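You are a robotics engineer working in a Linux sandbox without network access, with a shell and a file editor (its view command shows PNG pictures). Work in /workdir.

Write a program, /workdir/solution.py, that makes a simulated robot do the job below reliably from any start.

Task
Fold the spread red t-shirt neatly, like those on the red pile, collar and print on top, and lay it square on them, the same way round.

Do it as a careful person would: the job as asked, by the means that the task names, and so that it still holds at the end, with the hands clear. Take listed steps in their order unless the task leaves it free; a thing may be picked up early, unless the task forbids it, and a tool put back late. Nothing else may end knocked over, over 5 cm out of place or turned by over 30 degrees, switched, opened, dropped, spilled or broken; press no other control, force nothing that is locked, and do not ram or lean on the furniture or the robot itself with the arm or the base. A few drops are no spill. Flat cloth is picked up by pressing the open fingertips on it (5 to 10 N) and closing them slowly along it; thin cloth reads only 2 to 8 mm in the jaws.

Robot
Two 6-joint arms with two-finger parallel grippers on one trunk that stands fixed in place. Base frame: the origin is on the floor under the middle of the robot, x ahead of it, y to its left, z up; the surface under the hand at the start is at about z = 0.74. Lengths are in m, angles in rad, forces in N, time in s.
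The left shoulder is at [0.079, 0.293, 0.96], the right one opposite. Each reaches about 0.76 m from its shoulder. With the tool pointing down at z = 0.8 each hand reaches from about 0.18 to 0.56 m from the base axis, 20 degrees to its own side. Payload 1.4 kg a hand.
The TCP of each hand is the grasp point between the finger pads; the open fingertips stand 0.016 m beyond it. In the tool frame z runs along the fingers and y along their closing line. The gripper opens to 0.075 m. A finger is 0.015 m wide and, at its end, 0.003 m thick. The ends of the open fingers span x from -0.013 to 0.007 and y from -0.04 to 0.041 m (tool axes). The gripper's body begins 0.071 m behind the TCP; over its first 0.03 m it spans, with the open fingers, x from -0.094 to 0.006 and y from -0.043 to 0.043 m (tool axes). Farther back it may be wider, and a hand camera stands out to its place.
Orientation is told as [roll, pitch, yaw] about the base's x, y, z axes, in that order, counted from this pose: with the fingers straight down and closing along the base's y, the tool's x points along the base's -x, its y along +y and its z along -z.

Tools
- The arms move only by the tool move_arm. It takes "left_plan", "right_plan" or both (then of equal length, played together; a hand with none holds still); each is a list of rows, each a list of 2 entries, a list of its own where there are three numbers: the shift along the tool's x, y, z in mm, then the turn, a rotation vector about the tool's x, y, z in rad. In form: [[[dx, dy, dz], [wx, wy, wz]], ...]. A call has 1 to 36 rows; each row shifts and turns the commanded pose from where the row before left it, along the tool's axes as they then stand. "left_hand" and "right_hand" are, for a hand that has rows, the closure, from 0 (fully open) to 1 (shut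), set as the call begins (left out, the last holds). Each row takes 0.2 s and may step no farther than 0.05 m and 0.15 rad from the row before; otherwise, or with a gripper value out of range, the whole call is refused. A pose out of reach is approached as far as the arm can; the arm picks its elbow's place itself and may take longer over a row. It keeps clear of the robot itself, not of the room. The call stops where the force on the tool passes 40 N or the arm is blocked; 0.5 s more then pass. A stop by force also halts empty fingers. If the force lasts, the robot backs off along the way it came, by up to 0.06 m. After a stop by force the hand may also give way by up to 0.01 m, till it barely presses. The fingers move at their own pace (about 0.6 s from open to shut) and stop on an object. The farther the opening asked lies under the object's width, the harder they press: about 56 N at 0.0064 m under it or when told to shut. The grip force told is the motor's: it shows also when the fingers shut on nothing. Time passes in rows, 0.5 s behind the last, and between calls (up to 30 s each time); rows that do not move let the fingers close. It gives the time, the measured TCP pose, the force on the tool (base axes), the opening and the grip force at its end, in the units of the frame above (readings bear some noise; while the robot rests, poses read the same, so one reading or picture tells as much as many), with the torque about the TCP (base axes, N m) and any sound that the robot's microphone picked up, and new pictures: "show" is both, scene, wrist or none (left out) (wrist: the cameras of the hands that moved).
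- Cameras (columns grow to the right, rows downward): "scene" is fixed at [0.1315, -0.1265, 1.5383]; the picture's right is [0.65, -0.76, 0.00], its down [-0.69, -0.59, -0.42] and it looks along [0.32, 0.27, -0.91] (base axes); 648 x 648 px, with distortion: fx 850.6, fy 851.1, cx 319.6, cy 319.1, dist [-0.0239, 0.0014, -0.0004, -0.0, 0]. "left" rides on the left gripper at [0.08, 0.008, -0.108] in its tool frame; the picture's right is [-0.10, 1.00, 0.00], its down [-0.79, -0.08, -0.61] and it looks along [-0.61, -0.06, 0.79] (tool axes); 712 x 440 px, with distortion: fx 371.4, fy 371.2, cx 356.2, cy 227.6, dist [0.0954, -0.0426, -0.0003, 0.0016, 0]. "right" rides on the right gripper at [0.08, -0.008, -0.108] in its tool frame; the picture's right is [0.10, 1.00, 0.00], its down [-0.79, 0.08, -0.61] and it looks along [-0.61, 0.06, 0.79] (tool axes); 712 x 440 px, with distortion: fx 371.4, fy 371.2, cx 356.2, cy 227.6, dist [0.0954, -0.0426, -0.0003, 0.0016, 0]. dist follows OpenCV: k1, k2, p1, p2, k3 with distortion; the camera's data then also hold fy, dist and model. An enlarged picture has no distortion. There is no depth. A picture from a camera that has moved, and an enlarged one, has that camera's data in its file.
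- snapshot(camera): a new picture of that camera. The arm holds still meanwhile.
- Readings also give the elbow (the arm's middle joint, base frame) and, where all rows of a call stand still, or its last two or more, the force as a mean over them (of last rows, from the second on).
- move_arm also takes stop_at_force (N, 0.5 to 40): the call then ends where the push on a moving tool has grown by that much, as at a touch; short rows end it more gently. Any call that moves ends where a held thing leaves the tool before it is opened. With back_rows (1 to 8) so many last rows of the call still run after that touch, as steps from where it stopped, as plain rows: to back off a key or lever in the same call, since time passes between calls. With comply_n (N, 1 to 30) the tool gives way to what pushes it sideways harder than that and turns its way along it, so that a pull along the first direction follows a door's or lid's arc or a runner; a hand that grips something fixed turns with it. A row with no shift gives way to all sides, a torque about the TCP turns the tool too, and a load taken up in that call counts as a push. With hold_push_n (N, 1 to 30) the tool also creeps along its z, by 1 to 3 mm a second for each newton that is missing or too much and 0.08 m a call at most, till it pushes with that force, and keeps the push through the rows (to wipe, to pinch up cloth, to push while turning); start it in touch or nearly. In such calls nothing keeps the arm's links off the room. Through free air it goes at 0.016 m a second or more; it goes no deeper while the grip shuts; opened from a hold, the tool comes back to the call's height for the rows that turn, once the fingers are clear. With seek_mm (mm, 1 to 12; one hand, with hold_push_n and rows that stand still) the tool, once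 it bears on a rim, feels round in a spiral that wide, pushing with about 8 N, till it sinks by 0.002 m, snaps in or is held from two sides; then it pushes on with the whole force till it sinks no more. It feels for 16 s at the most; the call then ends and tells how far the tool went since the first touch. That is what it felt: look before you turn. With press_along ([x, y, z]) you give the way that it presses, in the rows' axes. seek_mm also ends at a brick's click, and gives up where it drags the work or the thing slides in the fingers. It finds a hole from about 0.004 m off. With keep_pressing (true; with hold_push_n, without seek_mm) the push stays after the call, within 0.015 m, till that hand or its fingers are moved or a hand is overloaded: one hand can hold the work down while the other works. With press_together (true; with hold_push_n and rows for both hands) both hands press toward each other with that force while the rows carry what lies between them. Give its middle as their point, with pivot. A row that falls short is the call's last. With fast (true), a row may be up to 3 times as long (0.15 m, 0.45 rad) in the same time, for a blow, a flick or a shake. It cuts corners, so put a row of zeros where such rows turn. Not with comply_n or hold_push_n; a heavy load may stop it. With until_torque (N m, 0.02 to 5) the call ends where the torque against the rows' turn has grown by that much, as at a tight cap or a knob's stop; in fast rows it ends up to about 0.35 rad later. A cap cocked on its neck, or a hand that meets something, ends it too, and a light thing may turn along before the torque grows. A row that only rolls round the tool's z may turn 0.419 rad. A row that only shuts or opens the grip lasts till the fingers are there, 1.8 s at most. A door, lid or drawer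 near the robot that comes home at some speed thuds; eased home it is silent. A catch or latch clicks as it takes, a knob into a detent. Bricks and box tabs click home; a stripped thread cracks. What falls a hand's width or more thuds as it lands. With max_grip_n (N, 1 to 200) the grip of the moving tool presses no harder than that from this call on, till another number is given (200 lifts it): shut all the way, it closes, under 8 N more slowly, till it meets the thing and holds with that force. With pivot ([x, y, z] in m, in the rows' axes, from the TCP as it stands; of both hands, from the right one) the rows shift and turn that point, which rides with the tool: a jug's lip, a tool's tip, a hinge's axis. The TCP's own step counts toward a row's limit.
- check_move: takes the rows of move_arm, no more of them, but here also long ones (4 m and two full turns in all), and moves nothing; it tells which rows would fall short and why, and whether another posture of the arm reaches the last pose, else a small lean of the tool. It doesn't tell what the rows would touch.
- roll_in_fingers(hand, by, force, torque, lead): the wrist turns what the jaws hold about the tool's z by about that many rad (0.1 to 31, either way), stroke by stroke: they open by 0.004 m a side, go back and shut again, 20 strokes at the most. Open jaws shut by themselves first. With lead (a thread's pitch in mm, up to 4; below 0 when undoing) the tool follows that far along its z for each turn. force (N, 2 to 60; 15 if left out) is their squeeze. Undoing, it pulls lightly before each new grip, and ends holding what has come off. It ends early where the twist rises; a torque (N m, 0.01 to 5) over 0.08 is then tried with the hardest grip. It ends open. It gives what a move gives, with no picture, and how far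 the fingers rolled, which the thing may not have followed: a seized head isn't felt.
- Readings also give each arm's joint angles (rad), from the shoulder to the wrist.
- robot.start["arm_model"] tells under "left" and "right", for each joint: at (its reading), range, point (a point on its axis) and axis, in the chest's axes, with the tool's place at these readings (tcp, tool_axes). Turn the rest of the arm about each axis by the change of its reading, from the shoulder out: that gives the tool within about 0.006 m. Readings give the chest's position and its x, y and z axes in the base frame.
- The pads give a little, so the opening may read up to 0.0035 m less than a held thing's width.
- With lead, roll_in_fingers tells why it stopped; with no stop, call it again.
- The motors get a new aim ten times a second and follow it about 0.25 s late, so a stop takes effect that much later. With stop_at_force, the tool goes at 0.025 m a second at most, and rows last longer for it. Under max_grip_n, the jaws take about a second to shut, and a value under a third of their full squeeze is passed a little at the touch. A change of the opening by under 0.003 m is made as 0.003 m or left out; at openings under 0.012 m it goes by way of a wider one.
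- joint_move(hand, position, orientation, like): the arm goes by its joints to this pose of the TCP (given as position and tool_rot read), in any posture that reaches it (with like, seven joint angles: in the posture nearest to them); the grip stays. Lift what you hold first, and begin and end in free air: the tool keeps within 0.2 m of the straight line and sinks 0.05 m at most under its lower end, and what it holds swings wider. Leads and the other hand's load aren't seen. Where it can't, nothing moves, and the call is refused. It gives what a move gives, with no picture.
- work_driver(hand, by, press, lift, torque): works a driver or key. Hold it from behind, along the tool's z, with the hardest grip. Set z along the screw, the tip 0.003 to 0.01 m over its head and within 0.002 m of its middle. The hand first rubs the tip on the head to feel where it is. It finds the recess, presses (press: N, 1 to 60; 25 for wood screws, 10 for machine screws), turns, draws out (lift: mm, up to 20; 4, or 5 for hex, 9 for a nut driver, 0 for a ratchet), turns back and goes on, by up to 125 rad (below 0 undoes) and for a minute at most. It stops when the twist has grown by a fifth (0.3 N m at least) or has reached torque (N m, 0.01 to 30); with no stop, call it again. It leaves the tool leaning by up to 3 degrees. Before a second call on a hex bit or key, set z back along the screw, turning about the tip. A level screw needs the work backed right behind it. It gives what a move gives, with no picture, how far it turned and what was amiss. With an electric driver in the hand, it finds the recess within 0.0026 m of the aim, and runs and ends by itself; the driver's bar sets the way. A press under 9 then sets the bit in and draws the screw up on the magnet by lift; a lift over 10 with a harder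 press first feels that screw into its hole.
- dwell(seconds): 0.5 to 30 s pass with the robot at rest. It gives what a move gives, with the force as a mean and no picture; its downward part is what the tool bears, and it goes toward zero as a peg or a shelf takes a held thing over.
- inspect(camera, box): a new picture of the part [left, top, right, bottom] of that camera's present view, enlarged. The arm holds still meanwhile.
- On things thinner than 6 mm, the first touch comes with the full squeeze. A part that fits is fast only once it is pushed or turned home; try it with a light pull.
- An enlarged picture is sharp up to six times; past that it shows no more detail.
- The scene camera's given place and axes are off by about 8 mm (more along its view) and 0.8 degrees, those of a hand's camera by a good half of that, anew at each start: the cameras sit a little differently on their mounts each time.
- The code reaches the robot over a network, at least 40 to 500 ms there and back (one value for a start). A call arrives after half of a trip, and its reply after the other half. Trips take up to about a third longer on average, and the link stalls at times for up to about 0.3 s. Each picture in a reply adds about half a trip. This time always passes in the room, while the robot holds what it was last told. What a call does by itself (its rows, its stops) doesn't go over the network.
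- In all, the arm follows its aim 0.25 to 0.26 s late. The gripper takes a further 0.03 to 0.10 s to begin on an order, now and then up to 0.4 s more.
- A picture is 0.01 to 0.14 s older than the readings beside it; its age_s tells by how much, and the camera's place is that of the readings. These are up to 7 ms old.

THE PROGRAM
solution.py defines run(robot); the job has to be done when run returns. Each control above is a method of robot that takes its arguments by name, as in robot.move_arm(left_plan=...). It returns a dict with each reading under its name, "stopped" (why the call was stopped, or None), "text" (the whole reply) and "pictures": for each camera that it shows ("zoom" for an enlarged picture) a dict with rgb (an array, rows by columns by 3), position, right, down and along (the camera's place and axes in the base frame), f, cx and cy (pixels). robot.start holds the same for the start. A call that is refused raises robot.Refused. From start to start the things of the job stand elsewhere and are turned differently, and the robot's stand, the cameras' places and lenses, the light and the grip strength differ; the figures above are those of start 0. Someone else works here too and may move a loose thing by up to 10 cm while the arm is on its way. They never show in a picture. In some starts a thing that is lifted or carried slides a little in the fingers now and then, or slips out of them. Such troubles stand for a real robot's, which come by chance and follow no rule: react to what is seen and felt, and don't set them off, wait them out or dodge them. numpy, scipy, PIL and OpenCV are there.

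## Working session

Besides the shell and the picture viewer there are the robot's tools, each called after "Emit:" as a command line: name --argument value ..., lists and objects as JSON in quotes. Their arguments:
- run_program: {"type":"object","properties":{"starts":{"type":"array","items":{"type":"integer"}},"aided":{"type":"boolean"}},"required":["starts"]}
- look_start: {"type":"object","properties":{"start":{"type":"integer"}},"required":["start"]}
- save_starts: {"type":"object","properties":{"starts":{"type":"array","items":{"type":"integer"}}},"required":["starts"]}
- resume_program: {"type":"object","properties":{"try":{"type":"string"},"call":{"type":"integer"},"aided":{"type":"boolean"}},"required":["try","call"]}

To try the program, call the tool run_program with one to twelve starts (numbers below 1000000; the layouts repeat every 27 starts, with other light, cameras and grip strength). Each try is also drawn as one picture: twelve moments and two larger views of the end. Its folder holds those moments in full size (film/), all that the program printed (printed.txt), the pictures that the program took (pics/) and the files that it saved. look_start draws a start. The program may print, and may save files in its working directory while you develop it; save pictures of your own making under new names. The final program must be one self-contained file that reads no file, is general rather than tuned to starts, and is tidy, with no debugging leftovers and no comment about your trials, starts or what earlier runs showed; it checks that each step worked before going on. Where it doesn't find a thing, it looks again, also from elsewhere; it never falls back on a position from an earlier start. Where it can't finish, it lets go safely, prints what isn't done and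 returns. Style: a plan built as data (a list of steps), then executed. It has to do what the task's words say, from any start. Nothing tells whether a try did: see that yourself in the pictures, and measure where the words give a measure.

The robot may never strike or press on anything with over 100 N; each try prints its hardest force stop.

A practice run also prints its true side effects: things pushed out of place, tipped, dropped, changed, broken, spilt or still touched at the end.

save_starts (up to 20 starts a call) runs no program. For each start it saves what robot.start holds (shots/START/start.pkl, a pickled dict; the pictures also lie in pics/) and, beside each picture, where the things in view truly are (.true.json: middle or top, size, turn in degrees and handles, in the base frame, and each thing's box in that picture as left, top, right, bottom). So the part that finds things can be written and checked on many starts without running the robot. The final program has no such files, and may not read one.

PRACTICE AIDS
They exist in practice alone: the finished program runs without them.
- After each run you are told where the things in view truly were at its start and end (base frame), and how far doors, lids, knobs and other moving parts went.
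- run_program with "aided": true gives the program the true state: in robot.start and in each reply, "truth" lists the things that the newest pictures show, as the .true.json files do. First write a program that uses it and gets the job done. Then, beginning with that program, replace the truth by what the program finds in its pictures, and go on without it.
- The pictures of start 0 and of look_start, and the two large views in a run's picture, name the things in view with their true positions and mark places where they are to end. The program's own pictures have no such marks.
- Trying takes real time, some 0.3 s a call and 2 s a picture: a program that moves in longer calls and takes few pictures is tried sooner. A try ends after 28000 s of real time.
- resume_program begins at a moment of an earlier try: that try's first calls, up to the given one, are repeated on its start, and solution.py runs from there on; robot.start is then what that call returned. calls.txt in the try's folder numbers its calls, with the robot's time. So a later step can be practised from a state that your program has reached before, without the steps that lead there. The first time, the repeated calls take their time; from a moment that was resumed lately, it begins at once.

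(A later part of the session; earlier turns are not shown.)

View /workdir/dev/m.png

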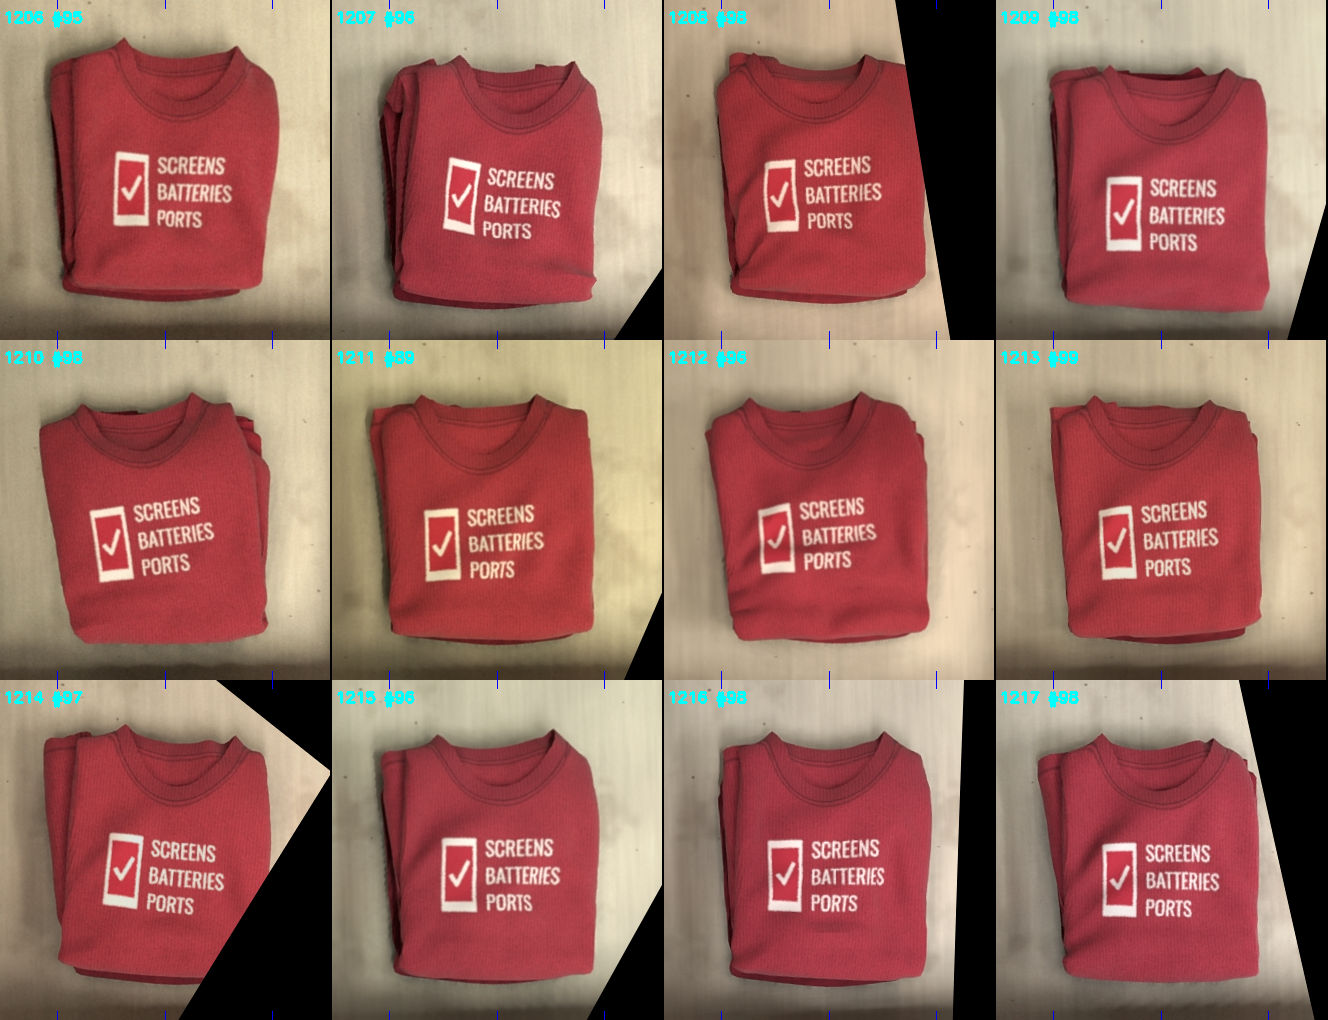

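```bash
cd /workdir; ls; wc -l src/*.py; cat mk.sh; cat src/c_job.py
```

```text
dev
mk.sh
pics
runs
shots
solution.py
src
start0
  324 src/a_motion.py
  331 src/b_vision.py
  653 src/c_job.py
 1308 total
#!/bin/bash
# dev build: mk.sh 'VARIANTS=...'
cd /workdir; cat src/a_motion.py src/b_vision.py src/c_job.py dev/wrap.py > solution.py; echo "${1:-VARIANTS=[{\}]}" >> solution.py


# ---------------------------------------------------------------- where to press on cloth to slide it

SIGN = {"left": 1, "right": -1}
SHOULDERS = {"left": np.array([0.079, 0.293]), "right": np.array([0.079, -0.293])}
REACH = 0.56                                # of a hand on the table, from its shoulder
PATCH = 0.015


def cuts(cells, velocity):
    """Straight cuts through sliding cloth, as rows of normal, offset and the push that has to cross
    the cut if no hand lies beyond it. Cloth buckles where that push is great."""
    drag = velocity / (np.linalg.norm(velocity, axis=1, keepdims=True) + 1e-9)
    rows = []
    for angle in np.arange(24) * np.pi / 12:
        (depth, side), (push, shear) = (cells @ spin(angle)).T, (drag @ spin(angle)).T
        for offset in np.arange(depth.min() + 0.02, depth.max() - 0.02, 0.02):
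            line, beyond = side[np.abs(depth - offset) < 0.75 * PATCH], depth > offset
            ends = np.array([[line.min() - PATCH / 2], [line.max() + PATCH / 2]])
            moments = (side[beyond] - ends) @ push[beyond] - (depth[beyond] - offset) @ shear[beyond]
            rows.append([*unit(angle), offset, 1.5 * PATCH * (moments / (line - ends).sum(axis=1)).max()])
    return np.array(rows)


def passing(points, start, ends):
    """How near the lines from the start to the ends come to the points, and on which side these lie."""
    line, off = ends - start, points - start
    share = np.clip((off * line).sum(-1) / (line * line).sum(-1), 0, 1)
    return (np.linalg.norm(off - share[..., None] * line, axis=-1),
            line[..., 0] * off[..., 1] - line[..., 1] * off[..., 0])


def pressing_spots(shape, target):
    """For each hand the spot of the cloth, within reach all the way, that pulls the rest along best."""
    cells = np.stack(np.meshgrid(*[np.arange(-22, 23) * PATCH] * 2), -1).reshape(-1, 2)
    depth = shape.moved(np.zeros(2), 0.0).distance(cells)
    cells, spots = cells[depth < 0], cells[(depth < -0.02) & (cells[:, 0] < shape.SOLID)]
    shift, turning = target.middle - shape.middle, (target.heading - shape.heading) * cells[:, ::-1] * [-1, 1]
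    table = np.vstack([cuts(cells, turning + shift @ spin(shape.toward(target, share).heading))
                       for share in (0.1, 0.9)])
    unheld = 1.0 * (spots @ table[:, :2].T < table[:, 2] + 0.01)
    places = np.array([s.middle + spots @ spin(s.heading).T for s in (shape, shape.toward(target, 0.5), target)])
    left, right = (np.flatnonzero(((np.linalg.norm(places - SHOULDERS[h], axis=-1) < REACH)
                                   & (places[..., 0] > PLATE_FRONT + 0.06)).all(axis=0)) for h in HANDS)
    if not (len(left) and len(right)):
        return None
    at_left, at_right = places[:, left, None], places[:, None, right]
    near_left, side_left = passing(at_right, SHOULDERS["left"], at_left)
    near_right, side_right = passing(at_left, SHOULDERS["right"], at_right)
    apart = np.linalg.norm(at_left - at_right, axis=-1)[0]
    clash = ((np.minimum(near_left, near_right) < 0.08) | ((side_left > 0) & (side_right < 0))).any(axis=0)
    cost = ((unheld[left] * np.maximum(table[:, 3], 0) ** 5) @ unheld[right].T) ** 0.2 - 0.03 * apart
    cost[clash | (apart < 0.19)] = np.inf
    i, j = np.unravel_index(cost.argmin(), cost.shape)
    if not np.isfinite(cost[i, j]):
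        return None
    return {"left": spots[left[i]] + [shape.MIDDLE, 0], "right": spots[right[j]] + [shape.MIDDLE, 0]}


# ---------------------------------------------------------------- handling cloth

PARK = {h: Goal([0.33, 0.44 * s], 0.95, yaw=-1.1 * s, firm=0.05) for h, s in SIGN.items()}
NEARLY_SHUT = 0.006
EMPTY = 0.0005                              # jaws that read less hold nothing
PINCH_PUSH = 6
WIPE = 0.02                                 # by which opening jaws brush the pinched bit of cloth flat


class Grip:
    """A pinch across the cloth's edge, with one finger on the cloth and one on the table beside it."""

    def __init__(self, point, outward, outer, opening, outside=0.013, follow=1.0):
        self.point = point                  # of the edge, in the shape's axes
        self.outward = outward              # the way off the cloth, in the shape's axes
        self.outer = outer                  # the sign, along the tool's y, of the finger on the table
        self.opening = opening
        self.outside = outside              # how far off the edge that finger stands
        self.follow = follow                # 1 keeps the inner finger in place as the jaws shut
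        self.drop = 0.002                   # by which the outer fingertip comes down ahead of the inner
        self.tilt = 0.0
        self.least = 0.0015                 # what the jaws read when they hold all layers

    def widen(self):
        """Makes the next try take a larger bite."""
        self.opening, self.outside = self.opening + 0.004, self.outside + 0.002

    def lean(self, drop):
        return -self.outer * drop / self.opening

    def way_out(self, shape):
        return unit(shape.heading + self.outward)

    def goal(self, shape, rise, firm=1.0):
        return Goal(shape.at(*self.point) + self.way_out(shape) * (self.outside - self.opening / 2),
                    shape.heights[0] + rise, wrap(shape.heading + self.outward - self.outer * np.pi / 2),
                    self.lean(self.drop), self.tilt, care=(2, 30, 1), firm=firm)


class LayeredGrip(Grip):
    """A pinch of several layers next to a corner of the folded shirt. It has to be levelled on them by feel."""

    def __init__(self, side, inset, opening, outside, follow, drop, least, bias):
        super().__init__(None, np.pi, -side, opening, outside, follow)
        self.drop, self.tilt, self.least = drop, 0.45, least
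        self.side = side                    # of the shape, 1 for its left
        self.inset = inset                  # how far from the corner the fingers come down
        self.bias = bias                    # by which the outer fingertip is set lower than level
        self.corner = None

    def widen(self):
        super().widen()
        self.inset += 0.004

    def set_beside(self, corner):
        self.corner, self.point = corner, corner - [0, self.side * self.inset]


class Handler:
    """Looks at the shirt and the pile, and slides, pinches, carries and lets go of cloth."""

    def __init__(self, robot):
        self.body = Body(robot)
        self.eyes = Eyes(self.body)
        self.shirt = None
        self.pile = None
        self.seen = []                      # the views of the last look with the arms aside

    def glance(self, goals, show="wrist", **options):
        self.body.move(goals, show=show, **options)
        return self.eyes.views()

    def overlook(self, place):
        """Views of this place from each hand that gets over it, one after the other."""
        views = []
        for hand in HANDS:
            way = place - SHOULDERS[hand]
            if np.linalg.norm(way) < REACH + 0.02:
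                bearing = np.arctan2(way[1], way[0])
                goal = Goal(place - 0.08 * unit(bearing), 0.97, bearing, tilt=-0.3, firm=0.1)
                views += [v for v in self.glance({**PARK, hand: goal}, gaps={hand: NEARLY_SHUT}) if v.name == hand]
        return views

    def find(self, shape, others, closely=False):
        """Takes the arms aside and finds the shape anew; from nearby too, if that is asked or needed."""
        self.seen = self.glance(PARK, show="both")
        places = [[shape.middle] * closely, [shape.middle], [shape.middle + [0, y] for y in (-0.12, 0.12)]]
        for look_from, enough in zip(places, (0.6, 0.45, 0.35)):
            self.seen += [view for place in look_from for view in self.overlook(place)]
            found = self.eyes.search(self.seen, shape, 0.2, 0.8, others)
            if found:
                found, share = self.eyes.refine(self.seen, found, others)
                NOTE(self, "found", share)
                if share > enough:
                    return found
        raise Failure("the cloth is not to be seen in the shape that it should have")

    def find_shirt(self):
        self.shirt = self.find(self.shirt, [self.pile])
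        NOTE(self, "look", self.eyes.astray(self.seen, self.shirt, [self.pile]))

    def find_pile(self):
        self.note_pile(self.find(self.pile, [self.shirt] if self.shirt else [], closely=True))
        NOTE(self, "pile")

    def note_pile(self, pile):
        self.pile = pile
        half = np.r_[0.122, 0.108, pile.heights[1] + 0.01 - TABLE_Z]
        self.body.planner.obstacles = [(np.r_[pile.middle, TABLE_Z], half)]

    def track(self, views, swing, **options):
        """The shirt's place fitted anew, with its sizes kept, and the share of the borders that it meets."""
        spread = np.r_[0.02, 0.02, swing, 0 * self.shirt.sizes]
        return self.eyes.refine(views, self.shirt, [self.pile], spread, **options)

    def approach(self, waypoints, shape, **options):
        """Brings the hands to just above their work, and makes sure that it is still there."""
        self.body.move(waypoints, show="both", **options)
        if self.body.reading["stopped"]:
            raise Setback("an arm was stopped on its way")
        views = self.eyes.views()
        NOTE(self, "approached", self.eyes.bare(views, shape))
        if self.eyes.bare(views, shape) > 0.003:
            raise Setback("the cloth has been moved")
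        return views

    def downward(self, hands):
        """The way to the table in the tools' axes."""
        way = -sum(self.body.pose(h)[1][2] for h in hands)
        return (way / np.linalg.norm(way)).tolist()

    def press(self, hands, force):
        """Lets the hands sink till they bear on the table with this force."""
        body = self.body
        for rows in (10, 4, 4, 4, 4, 4):
            before = {h: body.tip(h)[2] for h in hands}
            body.wait(hands, rows, hold_push_n=force, press_along=self.downward(hands))
            if all(before[h] - 0.004 < body.tip(h)[2] < TABLE_Z + 0.018 for h in hands):
                return

    def drag(self, stages, push):
        """Takes hands that bear on the table through the stages, and makes up for what they trail."""
        body = self.body
        body.shove(stages, 0.02, hold_push_n=push)
        for hand, goal in stages[-1].items():
            goal.tip[2] = body.tip(hand)[2]
        if max(np.linalg.norm(g.tip - body.tip(h)) for h, g in stages[-1].items()) > 0.008:
            body.shove(stages[-1:], 0.02, hold_push_n=push)

    def slide(self, target, spots):
        """Presses a hand on each spot of the shirt and slides it to the target."""
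        body, shirt = self.body, self.shirt
        angle, packed = target.heading - shirt.heading, isinstance(shirt, Packet)

        def goals(spots, share, heights, firm=1.0):
            return {h: Goal(shirt.toward(target, share).at(*spots[h]), heights[h], -0.8 * s + (share - 0.5) * angle,
                            care=(1.5, 1, 1), firm=firm) for h, s in SIGN.items()}

        self.approach([goals(spots, 0, dict.fromkeys(HANDS, shirt.heights[-1] + rise), firm)
                       for rise, firm in ((0.09, 0.1), (0.045, 0.5), (0.025, 1.0), (0.015, 1.0))],
                      shirt, gaps=dict.fromkeys(HANDS, NEARLY_SHUT))
        self.press(HANDS, 4 if packed else 3)
        held, heights = {h: shirt.own(body.tip(h)[:2]) for h in HANDS}, {h: body.tip(h)[2] for h in HANDS}
        NOTE(self, "spots", spots, held)
        count = int(abs(angle) / 0.2) + 1
        self.drag([goals(held, (i + 1) / count, heights) for i in range(count)], 4 if packed else 2)
        ends = {h: body.tip(h)[:2] for h in HANDS}
        body.move({h: body.here(h, rise=0.08, firm=0.3) for h in HANDS})
        self.shirt = target
        self.find_shirt()
        if packed:
            # The outline is nearly square, so a hand that kept its spot has to tell the quarter.
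            quarters = [self.shirt.moved(self.shirt.middle, self.shirt.heading + k * np.pi / 2) for k in (0, -1, 1)]
            self.shirt = min(quarters, key=lambda s: min(np.linalg.norm(s.at(*held[h]) - ends[h]) for h in HANDS))
            if self.shirt is not quarters[0]:
                self.find_shirt()

    def place(self, x, y, heading, within, within_turn):
        """Slides the shirt, a quarter turn at a time, till it lies there."""
        for _ in range(6):
            target = self.shirt.changed([x, y, heading, *self.shirt.sizes])
            angle = abs(heading - self.shirt.heading)
            if (np.abs(target.values - self.shirt.values)[:2] < within).all() and angle < within_turn:
                return
            for share in np.array([1, 0.75, 0.5, 0.25]) / max(np.ceil(angle / 1.9), 1):
                spots = pressing_spots(self.shirt, self.shirt.toward(target, share))
                if spots:
                    break
            else:
                raise Failure("the shirt is out of reach")
            self.slide(self.shirt.toward(target, share), spots)
        raise Failure("the shirt does not slide into place")

    def level(self, grips):
        """Rocks hands that bear on their outer fingertip to the inner one, then to where both bear."""
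        body = self.body

        def heights(side):
            return {h: body.tip(h)[2] + side * g.outer * g.opening / 2 * body.pose(h)[1][2, 1]
                    for h, g in grips.items()}

        def rock(drops):
            goals = {h: body.here(h, care=(2, 30, 1)) for h in grips}
            for hand, goal in goals.items():
                goal.angles[1] = grips[hand].lean(drops[hand])
            body.shove([goals] * 4, 0.02, hold_push_n=PINCH_PUSH, press_along=self.downward(grips))

        table = heights(1)
        rock(dict.fromkeys(grips, -0.003))
        cloth = heights(-1)
        rock({h: cloth[h] - table[h] + g.bias for h, g in grips.items()})
        NOTE(self, "level", {h: np.array([cloth[h] - table[h], heights(-1)[h] - cloth[h], heights(1)[h] - table[h]]) * 1000 for h in grips})

    def hover(self, grips, layered):
        """Brings the open hands over their grips. Tells for each where its own camera shows the shirt."""
        for grip in layered.values():
            grip.set_beside(self.shirt.corner(grip.side))
        views = self.approach([{h: g.goal(self.shirt, rise, firm) for h, g in grips.items()}
                               for rise, firm in ((0.09, 0.1), (0.05, 0.5), (0.032, 1.0), (0.024, 1.0))],
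                              self.shirt, gaps={h: g.opening for h, g in grips.items()})
        near = dict.fromkeys(grips, self.shirt)
        for view in views:
            hand = view.name
< truncated lines 300-390 >
...across = {h: aside + s * (width / 2 - abs(grips[h].corner[1]) + abs(held[h][1])) for h, s in SIGN.items()}

        def goals(shape, along, z, lean, ahead=0.0, higher=0.0):
            return {h: Goal(shape.at(along + s * ahead, across[h]), z + s * higher,
                            wrap(shape.heading - s * np.pi / 2), s * lean, tilts[h], care=(2, 1, 2))
                    for h, s in SIGN.items()}

        return goals


# ---------------------------------------------------------------- the steps

# Poses from which the left hand, and mirrored the right, view the spread shirt: along, across, z, yaw, tilt.
SURVEY = [(0.20, 0.21, 0.90, -1.9, 0.3), (0.08, 0.17, 0.90, -0.9, 0.0), (0.07, 0.15, 0.85, 0.0, -0.1),
          (0.20, 0.14, 0.90, 1.0, 0.0), (0.30, 0.16, 0.84, -0.4, 0.1)]
# Where the hands look from, one pair of places after the other, till shirt and pile are found.
LOOKOUTS = [((0.33, 0.44), (0.3, -0.46)), ((0.33, 0.2), (0.33, -0.25)), ((0.42, 0.25), (0.36, -0.6))]
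PILE_TOP = TABLE_Z + 0.041
PILE_NEAR = -0.13                           # the y at which both hands reach the pile
FOLDED = 0.245                              # the length of a folded shirt

# How a hand folds its part of a side in: the point of the edge that it takes and that edge's slant, the line
# that it mirrors the point on, how far it pulls toward the hem, its arc's height, its wipe at the end, and
# how far the arc bows toward the hem.
Flap = namedtuple("Flap", "point slant line pull arc wipe bow")
CUFF = Flap((0.3595, 0.269), -0.53, 0.118, 0.012, 0.121, 0.03, 0.014)
SEAM = Flap((0.022, 0.182), 0.0, 0.101, 0.009, 0.05, WIPE, 0.0)
DRAWN_TO = 0.088                            # the x that the hem's place is drawn to as the hem is lifted
HEM_END = 0.507                             # from where the hem was to where it is laid
CREASE_OPENING = 0.058
TRIM = 0.002                                # by which the left hand is kept back against the right


class Job(Handler):
    def __init__(self, robot):
        super().__init__(robot)
        self.home = None                    # where the pile stood before it was pushed

    def survey(self):
        """Finds shirt and pile, and calibrates cameras and arms on the shirt's outline."""
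        spread = Shirt([0.22, 0, 0] + [OPEN] * 4, (TABLE_Z + 0.002,))
        stack = Packet([0.35, -0.46, 0, 0.226, 0.2, 0.09], (TABLE_Z + 0.008, PILE_TOP - 0.006))
        first = []
        for left, right in LOOKOUTS:
            first += self.glance({"left": Goal(left, 0.95, yaw=-1.1, firm=0.05),
                                  "right": Goal(right, 0.96, tilt=-0.45, firm=0.1)}, show="both")
            shirt = self.eyes.search(first, spread, 0.35, 0.8)
            pile = shirt and self.eyes.search(first, stack, 0.3, 0.0, [shirt])
            if pile:
                break
        else:
            raise Failure("the pile is not to be seen" if shirt else "the shirt is not to be seen")
        views = list(first)
        for along, across, z, yaw, tilt in SURVEY:
            x, y = shirt.at(along)
            views += self.glance({h: Goal([max(x, 0.29), np.clip(y, -0.08, 0.08) + s * across], z, s * yaw, 0, tilt,
                                          firm=0.1) for h, s in SIGN.items()})
        shirt, share = self.eyes.calibrate(views, shirt, [pile])
        if share < 0.55:
            raise Setback("the views of the shirt do not agree")
        self.shirt, self.seen = shirt, first
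        self.note_pile(self.eyes.refine(first, pile, [shirt], np.r_[0.03, 0.03, 0.1, 0, 0, 0])[0])
        NOTE(self, "survey", share, np.degrees(self.eyes.errors["left"][6:]), np.degrees(self.eyes.errors["right"][6:]))
        if self.eyes.printed(first, shirt) > 0.001:
            raise Failure("the shirt lies with its print up")

    def fold_side(self, side):
        """One hand takes the cuff, the other the side seam at the hem, and both swing that side over."""
        body = self.body
        flaps = dict(zip(HANDS[::side], (CUFF, SEAM)))
        held = self.hold({h: Grip(np.multiply(f.point, [1, side]), side * (np.pi / 2 - f.slant), side, 0.036)
                          for h, f in flaps.items()})
        shirt = self.shirt
        begin = {h: shirt.own(body.tip(h)[:2]) for h in HANDS}
        end = {h: np.array([held[h][0] - f.pull, 2 * side * f.line - held[h][1]]) for h, f in flaps.items()}
        second = (shirt.sizes < OPEN / 2).any()

        def goals(angle):
            share = (1 - np.cos(angle)) / 2
            return {h: Goal(shirt.at(*(begin[h] + share * (end[h] - begin[h]) - [f.bow * np.sin(angle), 0])),
                            TABLE_Z + 0.012 + share * (0.016 if second and f is CUFF else 0.01) + f.arc * np.sin(angle),
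                            shirt.heading - side * f.slant * np.cos(angle), care=(1, 1, 0.5)) for h, f in flaps.items()}

        arc = [goals(angle) for angle in np.linspace(0, np.pi, 11)]
        self.try_lift(arc[1:4], stride=0.03)
        self.carry(arc[4:9], stride=0.03)
        self.carry(arc[9:], stride=0.03)
        body.settle(arc[-1], within=0.004)
        NOTE(self, "over", {h: shirt.own(body.tip(h)[:2]) - end[h] for h in HANDS})
        self.release({h: unit(shirt.heading - side * np.pi / 2) * f.wipe for h, f in flaps.items()}, 0.02)
        self.shirt = Shirt(shirt.values, (TABLE_Z + 0.002, TABLE_Z + 0.007))
        self.shirt.sizes[1 - side:3 - side] = 0.1
        self.find_shirt()

    def fold_hem(self):
        """Lifts the hem high, which draws the collar within reach, and lays the hem on the collar."""
        body, opening, outside = self.body, 0.04, 0.013
        grips = {h: LayeredGrip(s, 0.016, opening, outside, follow=0, drop=0.0045, least=0.0019, bias=0)
                 for h, s in SIGN.items()}
        held = self.hold(grips)
        shirt = self.shirt
        start = shirt.own((body.tip("left")[:2] + body.tip("right")[:2]) / 2)[0]
        self.try_lift([{h: body.here(h, rise=0.04) for h in HANDS}])
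        goals = self.abreast(grips, held, 0.013, (shirt.edge(1, SHOULDER) - shirt.edge(-1, SHOULDER)) / 2)
        self.shirt = shirt.moved(shirt.at(Shirt.MIDDLE + DRAWN_TO - shirt.values[0]), shirt.heading)
        self.carry([goals(shirt, start - 0.01, 0.86, 0), goals(self.shirt, 0.163, 0.99, 0),
                    goals(self.shirt, 0.275, 0.96, 0)], stride=0.025, show="both")
        self.shirt = self.track(self.eyes.views(), 0.02, within=0.08, focus=(self.shirt.at(0.5), 0.15))[0]
        NOTE(self, "lifted")
        end = HEM_END - (opening - outside)
        self.carry([goals(self.shirt, *way) for way in
                    ((end - 0.125, 0.895, 0), (end - 0.07, 0.833, 0.2), (end - 0.03, 0.795, 0.2))],
                   stride=0.025, show="both")
        self.shirt = self.track(self.eyes.views(), 0.02, focus=(self.shirt.at(0.5), 0.15))[0]
        NOTE(self, "over")
        last = goals(self.shirt, end, 0.77, 0.2)
        self.carry([last], stride=0.012)
        body.settle(last, within=0.005)
        self.release(dict.fromkeys(HANDS, unit(self.shirt.heading) * WIPE))
        self.shirt = Packet([*self.shirt.at(HEM_END - FOLDED / 2), self.shirt.heading, FOLDED, 0.205, 0.0],
                            (TABLE_Z + 0.008, TABLE_Z + 0.022))
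        self.find_shirt()

    def push_pile(self, y, within):
        """Pushes the pile sideways with the right hand's open fingertips, low down on its side."""
        body = self.body
        for _ in range(3):
            pile, side = self.pile, np.sign(y - self.pile.middle[1])
            if abs(y - pile.middle[1]) < within:
                return

            def goal(y, back, z, firm=1.0):
                return {"right": Goal([pile.middle[0], y - side * (pile.edge(0) + 0.009 + back)], z,
                                      -side * (np.pi / 2 + 0.04), 0, -0.12, care=(10, 10, 1), firm=firm)}

            beside = pile.middle[1]
            self.approach([goal(beside, 0.035, 0.9, 0.1), goal(beside, 0.035, 0.84, 0.5)], pile, gaps={"right": MAX_GAP})
            body.move([goal(beside, 0.035, 0.775), goal(beside, 0.035, 0.76)])
            self.press(["right"], 3)
            low = body.tip("right")[2] + 0.012
            body.planner.obstacles = []
            body.move([goal(beside, 0.035, low + 0.005), goal(beside, 0.015, low), goal(y, 0, low)], stride=0.015)
            reached = y + body.tip("right")[1] - goal(y, 0, low)["right"].tip[1]
            NOTE(self, "pushed", reached - y)
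            body.move([goal(reached, 0.025, low + 0.008), goal(reached, 0.05, 0.9, 0.1)])
            self.note_pile(pile.moved(np.array([pile.middle[0], reached]), 0.0))
            self.find_pile()

    def fetch_pile(self):
        self.find_pile()
        if self.home is None:
            self.home = self.pile.middle
        self.push_pile(PILE_NEAR, 0.04)

    def lay_on_pile(self):
        """Takes the packet by its crease and drapes it on the pile from the far end, front up."""
        body, opening, outside = self.body, CREASE_OPENING, 0.016
        self.find_shirt()
        grips = {h: LayeredGrip(-s, 0.021, opening, outside, follow=1, drop=0.007, least=0.0043, bias=-0.001)
                 for h, s in SIGN.items()}
        held = self.hold(grips)
        packet = self.shirt.moved(self.shirt.middle, self.shirt.heading - np.pi)
        start = packet.own((body.tip("left")[:2] + body.tip("right")[:2]) / 2)[0]
        self.try_lift([{h: body.here(h, rise=0.045) for h in HANDS}], show="scene")
        if self.eyes.bare(self.eyes.views(), self.pile) > 0.003:
            body.move({h: body.here(h, rise=TABLE_Z + 0.015 - body.tip(h)[2]) for h in HANDS})
            raise Setback("the pile has been moved")
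        NOTE(self, "raised", self.eyes.bare(self.eyes.views(), self.pile))
        goals, bite = self.abreast(grips, held, 0.004), opening - outside
        pile = self.pile.moved(self.pile.at(0.012), self.pile.heading)
        high, far, end = PILE_TOP + FOLDED - bite - 0.039, 0.117, 0.6 * bite - 0.117
        way = [goals(packet, start, 0.88, 0.05), goals(packet, start + 0.02, high + 0.045, 0.1, 0, -TRIM)]
        way += [goals(pile, along, z, 0.1, TRIM, -TRIM) for along, z in
                ((far + 0.03, high + 0.045), (far + 0.03, high), (far - 0.05, high - 0.02),
                 (0.0, PILE_TOP + 0.115), (end + 0.04, PILE_TOP + 0.05))]
        last = goals(pile, end, PILE_TOP + 0.02, 0.1, TRIM)
        self.carry(way, stride=0.036, show="both")
        NOTE(self, "nearly")
        self.carry([last], stride=0.018)
        body.settle(last, within=0.004)
        self.shirt = Packet([*pile.values[:3], *packet.sizes], (PILE_TOP + 0.008, PILE_TOP + 0.022))  # DEV
        NOTE(self, "draped")
        self.release(dict.fromkeys(HANDS, unit(pile.heading) * -0.6 * bite), 0.035)
        self.glance(PARK, show="both")  # DEV
        NOTE(self, "laid")
        self.shirt = None
        self.note_pile(Packet(self.pile.values, (self.pile.heights[0], PILE_TOP + 0.022)))
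        self.find_pile()

    def return_pile(self):
        self.push_pile(self.home[1], 0.015)

    def park(self):
        self.body.move(PARK, gaps=dict.fromkeys(HANDS, MAX_GAP))
        self.glance(PARK)  # DEV
        NOTE(self, "end")

    def is_spread(self):
        return self.eyes.astray(self.seen, self.shirt, [self.pile]) < 0.002

    def is_strip(self):
        folded = self.shirt.sizes[self.shirt.sizes < OPEN / 2]
        return self.is_spread() and (np.abs(folded - 0.1) < 0.04).all()

    def is_packet(self):
        return self.is_spread() and (np.abs(self.shirt.sizes[:2] - [FOLDED, 0.205]) < 0.045).all()

    def pile_is_near(self):
        return abs(self.pile.middle[1] - PILE_NEAR) < 0.04 and abs(self.pile.heading) < 0.3

    def lies_on_pile(self):
        NOTE(self, "checked", self.eyes.astray(self.seen, self.pile), self.eyes.printed(self.seen, self.pile))
        return (self.eyes.astray(self.seen, self.pile) < 0.001 and self.eyes.printed(self.seen, self.pile) > 0.0007
                and (np.abs(self.pile.sizes[:2] - [0.23, 0.205]) < 0.035).all())

    def pile_is_home(self):
        return np.linalg.norm(self.pile.middle - self.home) < 0.04 and abs(self.pile.heading) < 0.4

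    def hands_are_clear(self):
        return all(self.body.tip(h)[2] > PILE_TOP + 0.1 for h in HANDS)

    def perform(self, step):
        """Does one step and checks it. After a setback it lets go, looks again and begins anew."""
        for last in (False, False, True):
            try:
                if step.place:
                    NOTE(self, "=== slide " + step.name[-7:])
                    self.place(*step.place)
                NOTE(self, "=== " + step.name)
                step.action(self, *step.arguments)
                break
            except Setback as setback:
                NOTE(self, "setback", setback)
                if last:
                    raise
                self.let_go()
                if self.pile:
                    self.find_pile()
                if self.shirt:
                    self.find_shirt()
        if not step.check(self):
            raise Failure("it does not look as it should")

    def give_up(self):
        """Lets go, puts the pile back if it was moved, and takes the hands away."""
        tasks = [self.let_go] + [self.find_pile, self.return_pile] * (self.home is not None) + [self.let_go, self.park]
        for task in tasks:
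            try:
                task()
            except (Failure, self.body.robot.Refused) as trouble:
                print("Not done either:", task.__name__.replace("_", " "), "-", trouble)


# Where a step needs the shirt: x, y and heading of the hem's middle or the packet's, and the leeway in them.
Place = namedtuple("Place", "x y heading within within_turn")
Step = namedtuple("Step", "name place action arguments check")
TURNED = Place(0.33, 0.14, np.pi, (0.03, 0.025), 0.15)

PLAN = [
    Step("find the shirt and the pile", None, Job.survey, (), Job.is_spread),
    Step("fold the right side in", Place(0.228, 0.06, 0, (0.015, 0.025), 0.08), Job.fold_side, (-1,), Job.is_strip),
    Step("fold the left side in", Place(0.243, -0.06, 0, (0.012, 0.025), 0.08), Job.fold_side, (1,), Job.is_strip),
    Step("fold the hem up to the collar", Place(0.26, -0.035, 0, (0.028, 0.04), 0.11), Job.fold_hem, (), Job.is_packet),
    Step("push the pile within reach of both hands", TURNED, Job.fetch_pile, (), Job.pile_is_near),
    Step("lay the shirt on the pile", None, Job.lay_on_pile, (), Job.lies_on_pile),
    Step("push the pile back", None, Job.return_pile, (), Job.pile_is_home),
    Step("take the hands away", None, Job.park, (), Job.hands_are_clear),
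]


def run(robot):
    job = Job(robot)
    for number, step in enumerate(PLAN):
        try:
            job.perform(step)
        except (Failure, robot.Refused) as trouble:
            print("Could not", step.name + ":", trouble)
            print("Not done:", "; ".join(left.name for left in PLAN[number:-2] or [step]))
            job.give_up()
            return
```

```bash
cd /workdir; cat src/a_motion.py
```

```text
"""Folds the spread t-shirt and lays it on the pile.

The shirt lies on its face. Both sides are folded in, then the hem up to the collar. The packet is
turned round on the table, taken by its crease and draped on the pile, which turns its front up.
The pile stands out of the left hand's reach, so it is pushed nearer for that, and back afterward.
"""

from collections import namedtuple

import cv2
import numpy as np
from scipy.ndimage import map_coordinates
from scipy.spatial.transform import Rotation

HANDS = ("left", "right")
TABLE_Z = 0.74
MAX_GAP = 0.075
TIP = np.array([-0.003, 0.0, 0.016])        # middle of the fingertips, in tool axes
PLATE_FRONT, PLATE_LOW, PLATE_TOP = 0.165, 0.80, 0.868   # the plate that carries the arms
LAG = np.tile([0.003, 0.010, 0.007, 0.004, 0.005, 0.004], 2)   # by which friction holds each joint back

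# Balls that cover an arm: link (upper arm, forearm, wrist, hand), centre in its axes, radius.
BALLS = [(0, .13, 0, 0, .04), (0, .26, 0, 0, .055),
         (1, .077, 0, .02, .037), (1, .14, 0, .035, .04), (1, .2, 0, 0, .035),
         (2, .005, 0, 0, .048), (2, .04, 0, -.08, .03), (2, .071, 0, -.075, .037),
         (2, .046, 0, -.006, .03),
         (3, -.046, 0, -.152, .035), (3, -.046, 0, -.115, .032),
         (3, -.08, .032, -.084, .02), (3, -.08, -.032, -.084, .02),
         (3, -.008, .028, -.08, .018), (3, -.008, -.028, -.08, .018),
         (3, .085, 0, -.108, .02), (3, .035, 0, -.12, .01),
         (3, 0, .025, -.04, .014), (3, 0, -.025, -.04, .014), (3, 0, 0, 0, .015)]
RADII = np.array([ball[4] for ball in BALLS])
BULKY = slice(0, 17)                        # all but the fingers


class Failure(Exception):
    """A step could not be done."""


class Setback(Failure):
    """A step went wrong, but it can be begun again."""


def turn(vector):
    return Rotation.from_rotvec(vector).as_matrix()


def turn_vector(matrix):
    return Rotation.from_matrix(matrix).as_rotvec()


def wrap(angle):
    return (angle + np.pi) % (2 * np.pi) - np.pi


def unit(angle):
    return np.array([np.cos(angle), np.sin(angle)])


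def spin(angle):
    return np.array([unit(angle), unit(angle + np.pi / 2)]).T


def attitude(R):
    """Yaw of the closing line, its slope (lean), and the tool's tilt about it."""
    return np.stack([np.arctan2(-R[..., 0, 1], R[..., 1, 1]),
                     np.arcsin(np.clip(R[..., 2, 1], -1, 1)),
                     np.arctan2(-R[..., 2, 0], -R[..., 2, 2])], -1)


# ---------------------------------------------------------------- moving the arms

class Goal:
    """Where the fingertips are wanted, in which attitude, and how much each part matters."""

    def __init__(self, place, z, yaw=0.0, lean=0.0, tilt=0.0, care=(1.0, 1.0, 1.0), firm=1.0):
        self.tip = np.array([place[0], place[1], z], float)
        self.angles = np.array([yaw, lean, tilt], float)
        self.care = np.array(care, float)
        self.firm = firm


class Arm:
    """Forward kinematics of one arm, for many postures at once."""

    JOINTS = [0, 1, 3, 4, 5, 6]
    SAG = np.array([0, 0.008, 0.005, 0, 0, 0])      # by which each joint gives under the arm's weight
    # The readings are zeroed with the tool over the table, which takes this much off each joint's error.
    ZEROED = np.array([[0, 0.16, 0.31, 0.23, 0, 0], [0, 0, 0, 0, 0, 0], [0, 0.37, 0.2, 0, 0, 0]])

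    def __init__(self, model, chest):
        self.at, self.range, point, axis = (np.array(model[key], float)[self.JOINTS]
                                            for key in ("at", "range", "point", "axis"))
        self.point = point + chest
        axis /= np.linalg.norm(axis, axis=1)[:, None]
        self.cross = np.array([np.cross(np.eye(3), a) for a in axis])
        self.tcp = np.array(model["tcp"]) + chest
        self.axes = Rotation.from_matrix(np.array(model["tool_axes"]).T).as_matrix()
        self.errors = np.zeros(9)           # what the true joint angles and place have over their readings
        p, pitch = self.point, axis[3]
        frames = []
        for origin, x in ((p[1], p[2] - p[1]), (p[2], p[3] - p[2]),
                          (p[3], axis[4] * np.sign(axis[4] @ (p[4] - p[3])))):
            x = x / np.linalg.norm(x)
            frames.append((origin, np.c_[x, pitch, np.cross(x, pitch)]))
        frames.append((self.tcp, self.axes))
        self.balls = np.array([frames[b[0]][0] + frames[b[0]][1] @ b[1:4] for b in BALLS])
        self.ball_joint = np.array([(1, 2, 3, 5)[b[0]] for b in BALLS])

    def reckon(self, postures):
        """Fingertips, tool axes and ball centres for each row of joint angles, as the robot has them."""
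        n = len(postures)
        R, t = np.tile(np.eye(3), (n, 1, 1)), np.zeros((n, 3))
        balls = np.empty((n, len(BALLS), 3))
        for i, K in enumerate(self.cross):
            a = (postures[:, i] - self.at[i])[:, None, None]
            Q = np.eye(3) + np.sin(a) * K + (1 - np.cos(a)) * (K @ K)
            t = t + np.einsum("nij,nj->ni", R, self.point[i] - Q @ self.point[i])
            R = R @ Q
            mine = self.ball_joint == i
            balls[:, mine] = np.einsum("nij,kj->nki", R, self.balls[mine]) + t[:, None]
        return R @ (self.tcp + self.axes @ TIP) + t, R @ self.axes, balls

    def place(self, postures, errors=None):
        """The same as they truly are."""
        errors = self.errors if errors is None else errors
        tip, R, balls = self.reckon(postures + self.SAG + errors[:6])
        shift = self.ZEROED @ errors[:6] + errors[6:]
        return tip + shift, R, balls + shift


class Planner:
    """Finds postures of both arms that meet their goals and keep clear of everything else."""

    def __init__(self, start):
        chest = np.array(start["chest position"])
        self.arms = {h: Arm(start["arm_model"][h], chest) for h in HANDS}
        self.obstacles = []                 # boxes as (middle, half size)

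    @staticmethod
    def joints(q, hand):
        return q[..., :6] if hand == "left" else q[..., 6:]

    def pose(self, q, hand, errors=None):
        """Where the fingertips truly are at these readings, and the tool's axes."""
        tip, R, _ = self.arms[hand].place(self.joints(q, hand)[None], errors)
        return tip[0], R[0]

    def commanded(self, q, hand):
        """The TCP and tool axes that the robot reckons for these joint angles."""
        tip, R, _ = self.arms[hand].reckon(self.joints(q, hand)[None])
        return tip[0] - R[0] @ TIP, R[0]

    def _misfit(self, q, goals, before, stay):
        parts, balls = [stay * (q - before)], []
        for hand, arm in self.arms.items():
            joints = self.joints(q, hand)
            tip, R, centres = arm.place(joints)
            balls.append(centres)
            goal = goals.get(hand)
            if goal is None:
                parts.append(300 * (joints - self.joints(before, hand)))
                continue
            parts += [400 * goal.firm * (tip - goal.tip), goal.care * wrap(attitude(R) - goal.angles)]
            slack = np.minimum(joints - arm.range[:, 0], arm.range[:, 1] - joints)
            parts.append(40 * np.minimum(slack - 0.1, 0))
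            parts.append([1.5, 10] * np.minimum(joints[:, 2:3] - [1.0, 0.62], 0))
            # The robot guards its plate by the readings, so they have to keep clear of it as well.
            x, z = np.minimum(centres, arm.reckon(joints)[2])[:, 2:, 0], centres[:, 2:, 2]
            off = np.stack([x - PLATE_FRONT, np.maximum(z - PLATE_TOP, PLATE_LOW - z)], -1)
            parts.append(200 * np.minimum(self._outside(off) - RADII[2:] - 0.015, 0))
            parts.append(200 * np.minimum(centres[:, BULKY, 2] - RADII[BULKY] - TABLE_Z - 0.02, 0))
            for middle, half in self.obstacles:
                off = np.abs(centres[:, BULKY] - middle) - half
                parts.append(200 * np.minimum(self._outside(off) - RADII[BULKY] - 0.012, 0))
        apart = np.linalg.norm(balls[0][:, :, None] - balls[1][:, None], axis=-1)
        apart = apart - RADII[:, None] - RADII[None]
        parts.append(200 * np.minimum(apart.min(axis=2) - 0.035, 0))
        return np.hstack(parts)

    @staticmethod
    def _outside(off):
        return np.linalg.norm(np.maximum(off, 0), axis=-1) + np.minimum(off.max(axis=-1), 0)

    def solve(self, goals, before, stay=0.3):
        """The twelve joint angles, near those before, that fit the goals best."""
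        q, damping = before.copy(), 1.0
        for _ in range(60):
            r = self._misfit(np.vstack([q, q + 1e-5 * np.eye(12)]), goals, before, stay)
            J = (r[1:] - r[0]).T / 1e-5
            tries = damping * np.array([0.03, 0.3, 3.0, 30.0, 300.0, 3000.0])
            steps = np.array([np.linalg.solve(J.T @ J + d * np.eye(12), -J.T @ r[0]) for d in tries])
            steps *= np.minimum(1, 0.3 / (np.abs(steps).max(axis=1, keepdims=True) + 1e-12))
            costs = (self._misfit(q + steps, goals, before, stay) ** 2).sum(axis=1)
            best = costs.argmin()
            if costs[best] > r[0] @ r[0] - 1e-5:
                break
            q, damping = q + steps[best], float(np.clip(tries[best], 0.1, 1e3))
        return q

    def route(self, waypoints, q, stride):
        """Postures along straight lines through the waypoints (each a goal for the same hands)."""
        postures, last = [], None
        for goals in waypoints:
            here = {h: self.pose(q, h) for h in goals}
            begin = {h: last[h].angles if last else attitude(here[h][1]) for h in goals}
            count = max(max(np.linalg.norm(g.tip - here[h][0]) / stride,
                            abs(g.angles[0] - begin[h][0]) / 0.3,
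                            np.linalg.norm(g.angles[1:] - begin[h][1:]) / 0.14) for h, g in goals.items())
            count = max(1, int(np.ceil(count - 0.05)))
            for i in range(1, count + 1):
                s = i / count
                between = {h: Goal((1 - s) * here[h][0] + s * g.tip, (1 - s) * here[h][0][2] + s * g.tip[2],
                                   *(begin[h] + s * (g.angles - begin[h])), care=g.care, firm=g.firm)
                           for h, g in goals.items()}
                q = self.solve(between, q, stay=0.3 if i < count else 0.1)
                postures.append(q)
            last = goals
        return postures


class Body:
    """Moves the real arms along planned routes and keeps the latest readings."""

    def __init__(self, robot):
        self.robot = robot
        self.reading = robot.start
        self.planner = Planner(robot.start)
        self.commanded = self.planner.commanded
        self.way = np.zeros(12)             # the way that each joint moved last
        self.aim = {h: self.commanded(self.posture(), h) for h in HANDS}
        self.shut = dict.fromkeys(HANDS, False)

    def posture(self):
        return np.concatenate([np.array(self.reading[h + "_joint angles"])[Arm.JOINTS] for h in HANDS])

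    def pose(self, hand):
        return self.planner.pose(self.posture(), hand)

    def tip(self, hand):
        return self.pose(hand)[0]

    def gap(self, hand):
        return self.reading[hand + "_finger_gap"]

    def here(self, hand, shift=(0, 0), rise=0.0, **options):
        """A goal at, or near, where the hand is now."""
        tip, R = self.pose(hand)
        return Goal(tip[:2] + shift, tip[2] + rise, *attitude(R), **options)

    def send(self, rows, gaps=None, **options):
        """One call of move_arm. Tells whether it ran to its end."""
        for hand, gap in (gaps or {}).items():
            options[hand + "_hand"] = float(np.clip(1 - gap / MAX_GAP, 0, 1))
            self.shut[hand] = gap == 0
        self.reading = self.robot.move_arm(**{h + "_plan": r for h, r in rows.items()}, **options)
        done = not self.reading["stopped"] and "out of reach" not in self.reading["text"]
        for hand in rows:
            p, R = self.aim[hand]
            if done and "hold_push_n" in options:
                way = R @ options.get("press_along", [0, 0, 1])
                self.aim[hand] = p + way * ((self.commanded(self.posture(), hand)[0] - p) @ way + 0.003), R
            else:
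                (p1, R1), gain = self.commanded(self.posture() + LAG * self.way, hand), 0.6 if done else 1.0
                self.aim[hand] = p + gain * (p1 - p), R @ turn(gain * turn_vector(R.T @ R1))
        return done

    def wait(self, hands, count=1, **options):
        return self.send({h: [[[0, 0, 0], [0, 0, 0]]] * count for h in hands}, **options)

    def play(self, poses, show="none", **options):
        """Commands equally long lists of (TCP, axes), one for each moving hand."""
        rows, ends = {h: [] for h in poses}, []
        now = {h: self.aim[h] for h in poses}
        for step in zip(*poses.values()):
            step = dict(zip(poses, step))
            shift = {h: p - now[h][0] for h, (p, R) in step.items()}
            twist = {h: turn_vector(now[h][1].T @ R) for h, (p, R) in step.items()}
            count = int(max(max(np.linalg.norm(shift[h]) / 0.049, np.linalg.norm(twist[h]) / 0.148)
                            for h in step)) + 1
            for i in range(count):
                ends.append({})
                for h in step:
                    p, R = now[h]
                    rows[h].append([(1000 * (R @ turn(twist[h] * i / count)).T @ shift[h] / count).tolist(),
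                                    (twist[h] / count).tolist()])
                    ends[-1][h] = p + shift[h] * (i + 1) / count, R @ turn(twist[h] * (i + 1) / count)
            now = step
        for i in range(0, len(ends), 36):
            self.aim.update(ends[i:i + 36][-1])
            if not self.send({h: r[i:i + 36] for h, r in rows.items()},
                             show=show if i + 36 >= len(ends) else "none", **options):
                return False
        return True

    def move(self, waypoints, stride=0.045, **options):
        """Goes through the waypoints, leading each joint by its lag. Tells whether it got through."""
        if isinstance(waypoints, dict):
            waypoints = [waypoints]
        last, poses = self.posture(), {h: [] for h in waypoints[0]}
        for q in self.planner.route(waypoints, last, stride):
            self.way = np.clip(self.way + (q - last) / 0.004, -1, 1)
            last = q
            for hand in poses:
                poses[hand].append(self.commanded(q + LAG * self.way, hand))
        return self.play(poses, **options)

    def shove(self, waypoints, stride, **options):
        """Like move, for hands that bear on something: what the command is ahead of them stays."""
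        first = self.posture()
        postures = self.planner.route(waypoints, first, stride)
        poses = {}
        for hand in waypoints[0]:
            (p0, R0), (p, R) = self.commanded(first, hand), self.aim[hand]
            poses[hand] = [(pi + p - p0, R @ R0.T @ Ri) for pi, Ri in (self.commanded(q, hand) for q in postures)]
        return self.play(poses, **options)

    def settle(self, goals, within=0.003, **options):
        """Makes up for what the soft joints leave short of these goals. Tells what is left."""
        for tried in range(3):
            error = max(np.linalg.norm(g.tip - self.tip(h)) for h, g in goals.items())
            if error < within * (1 + tried / 2) or tried == 2:
                return error
            self.move(goals, **options)
```

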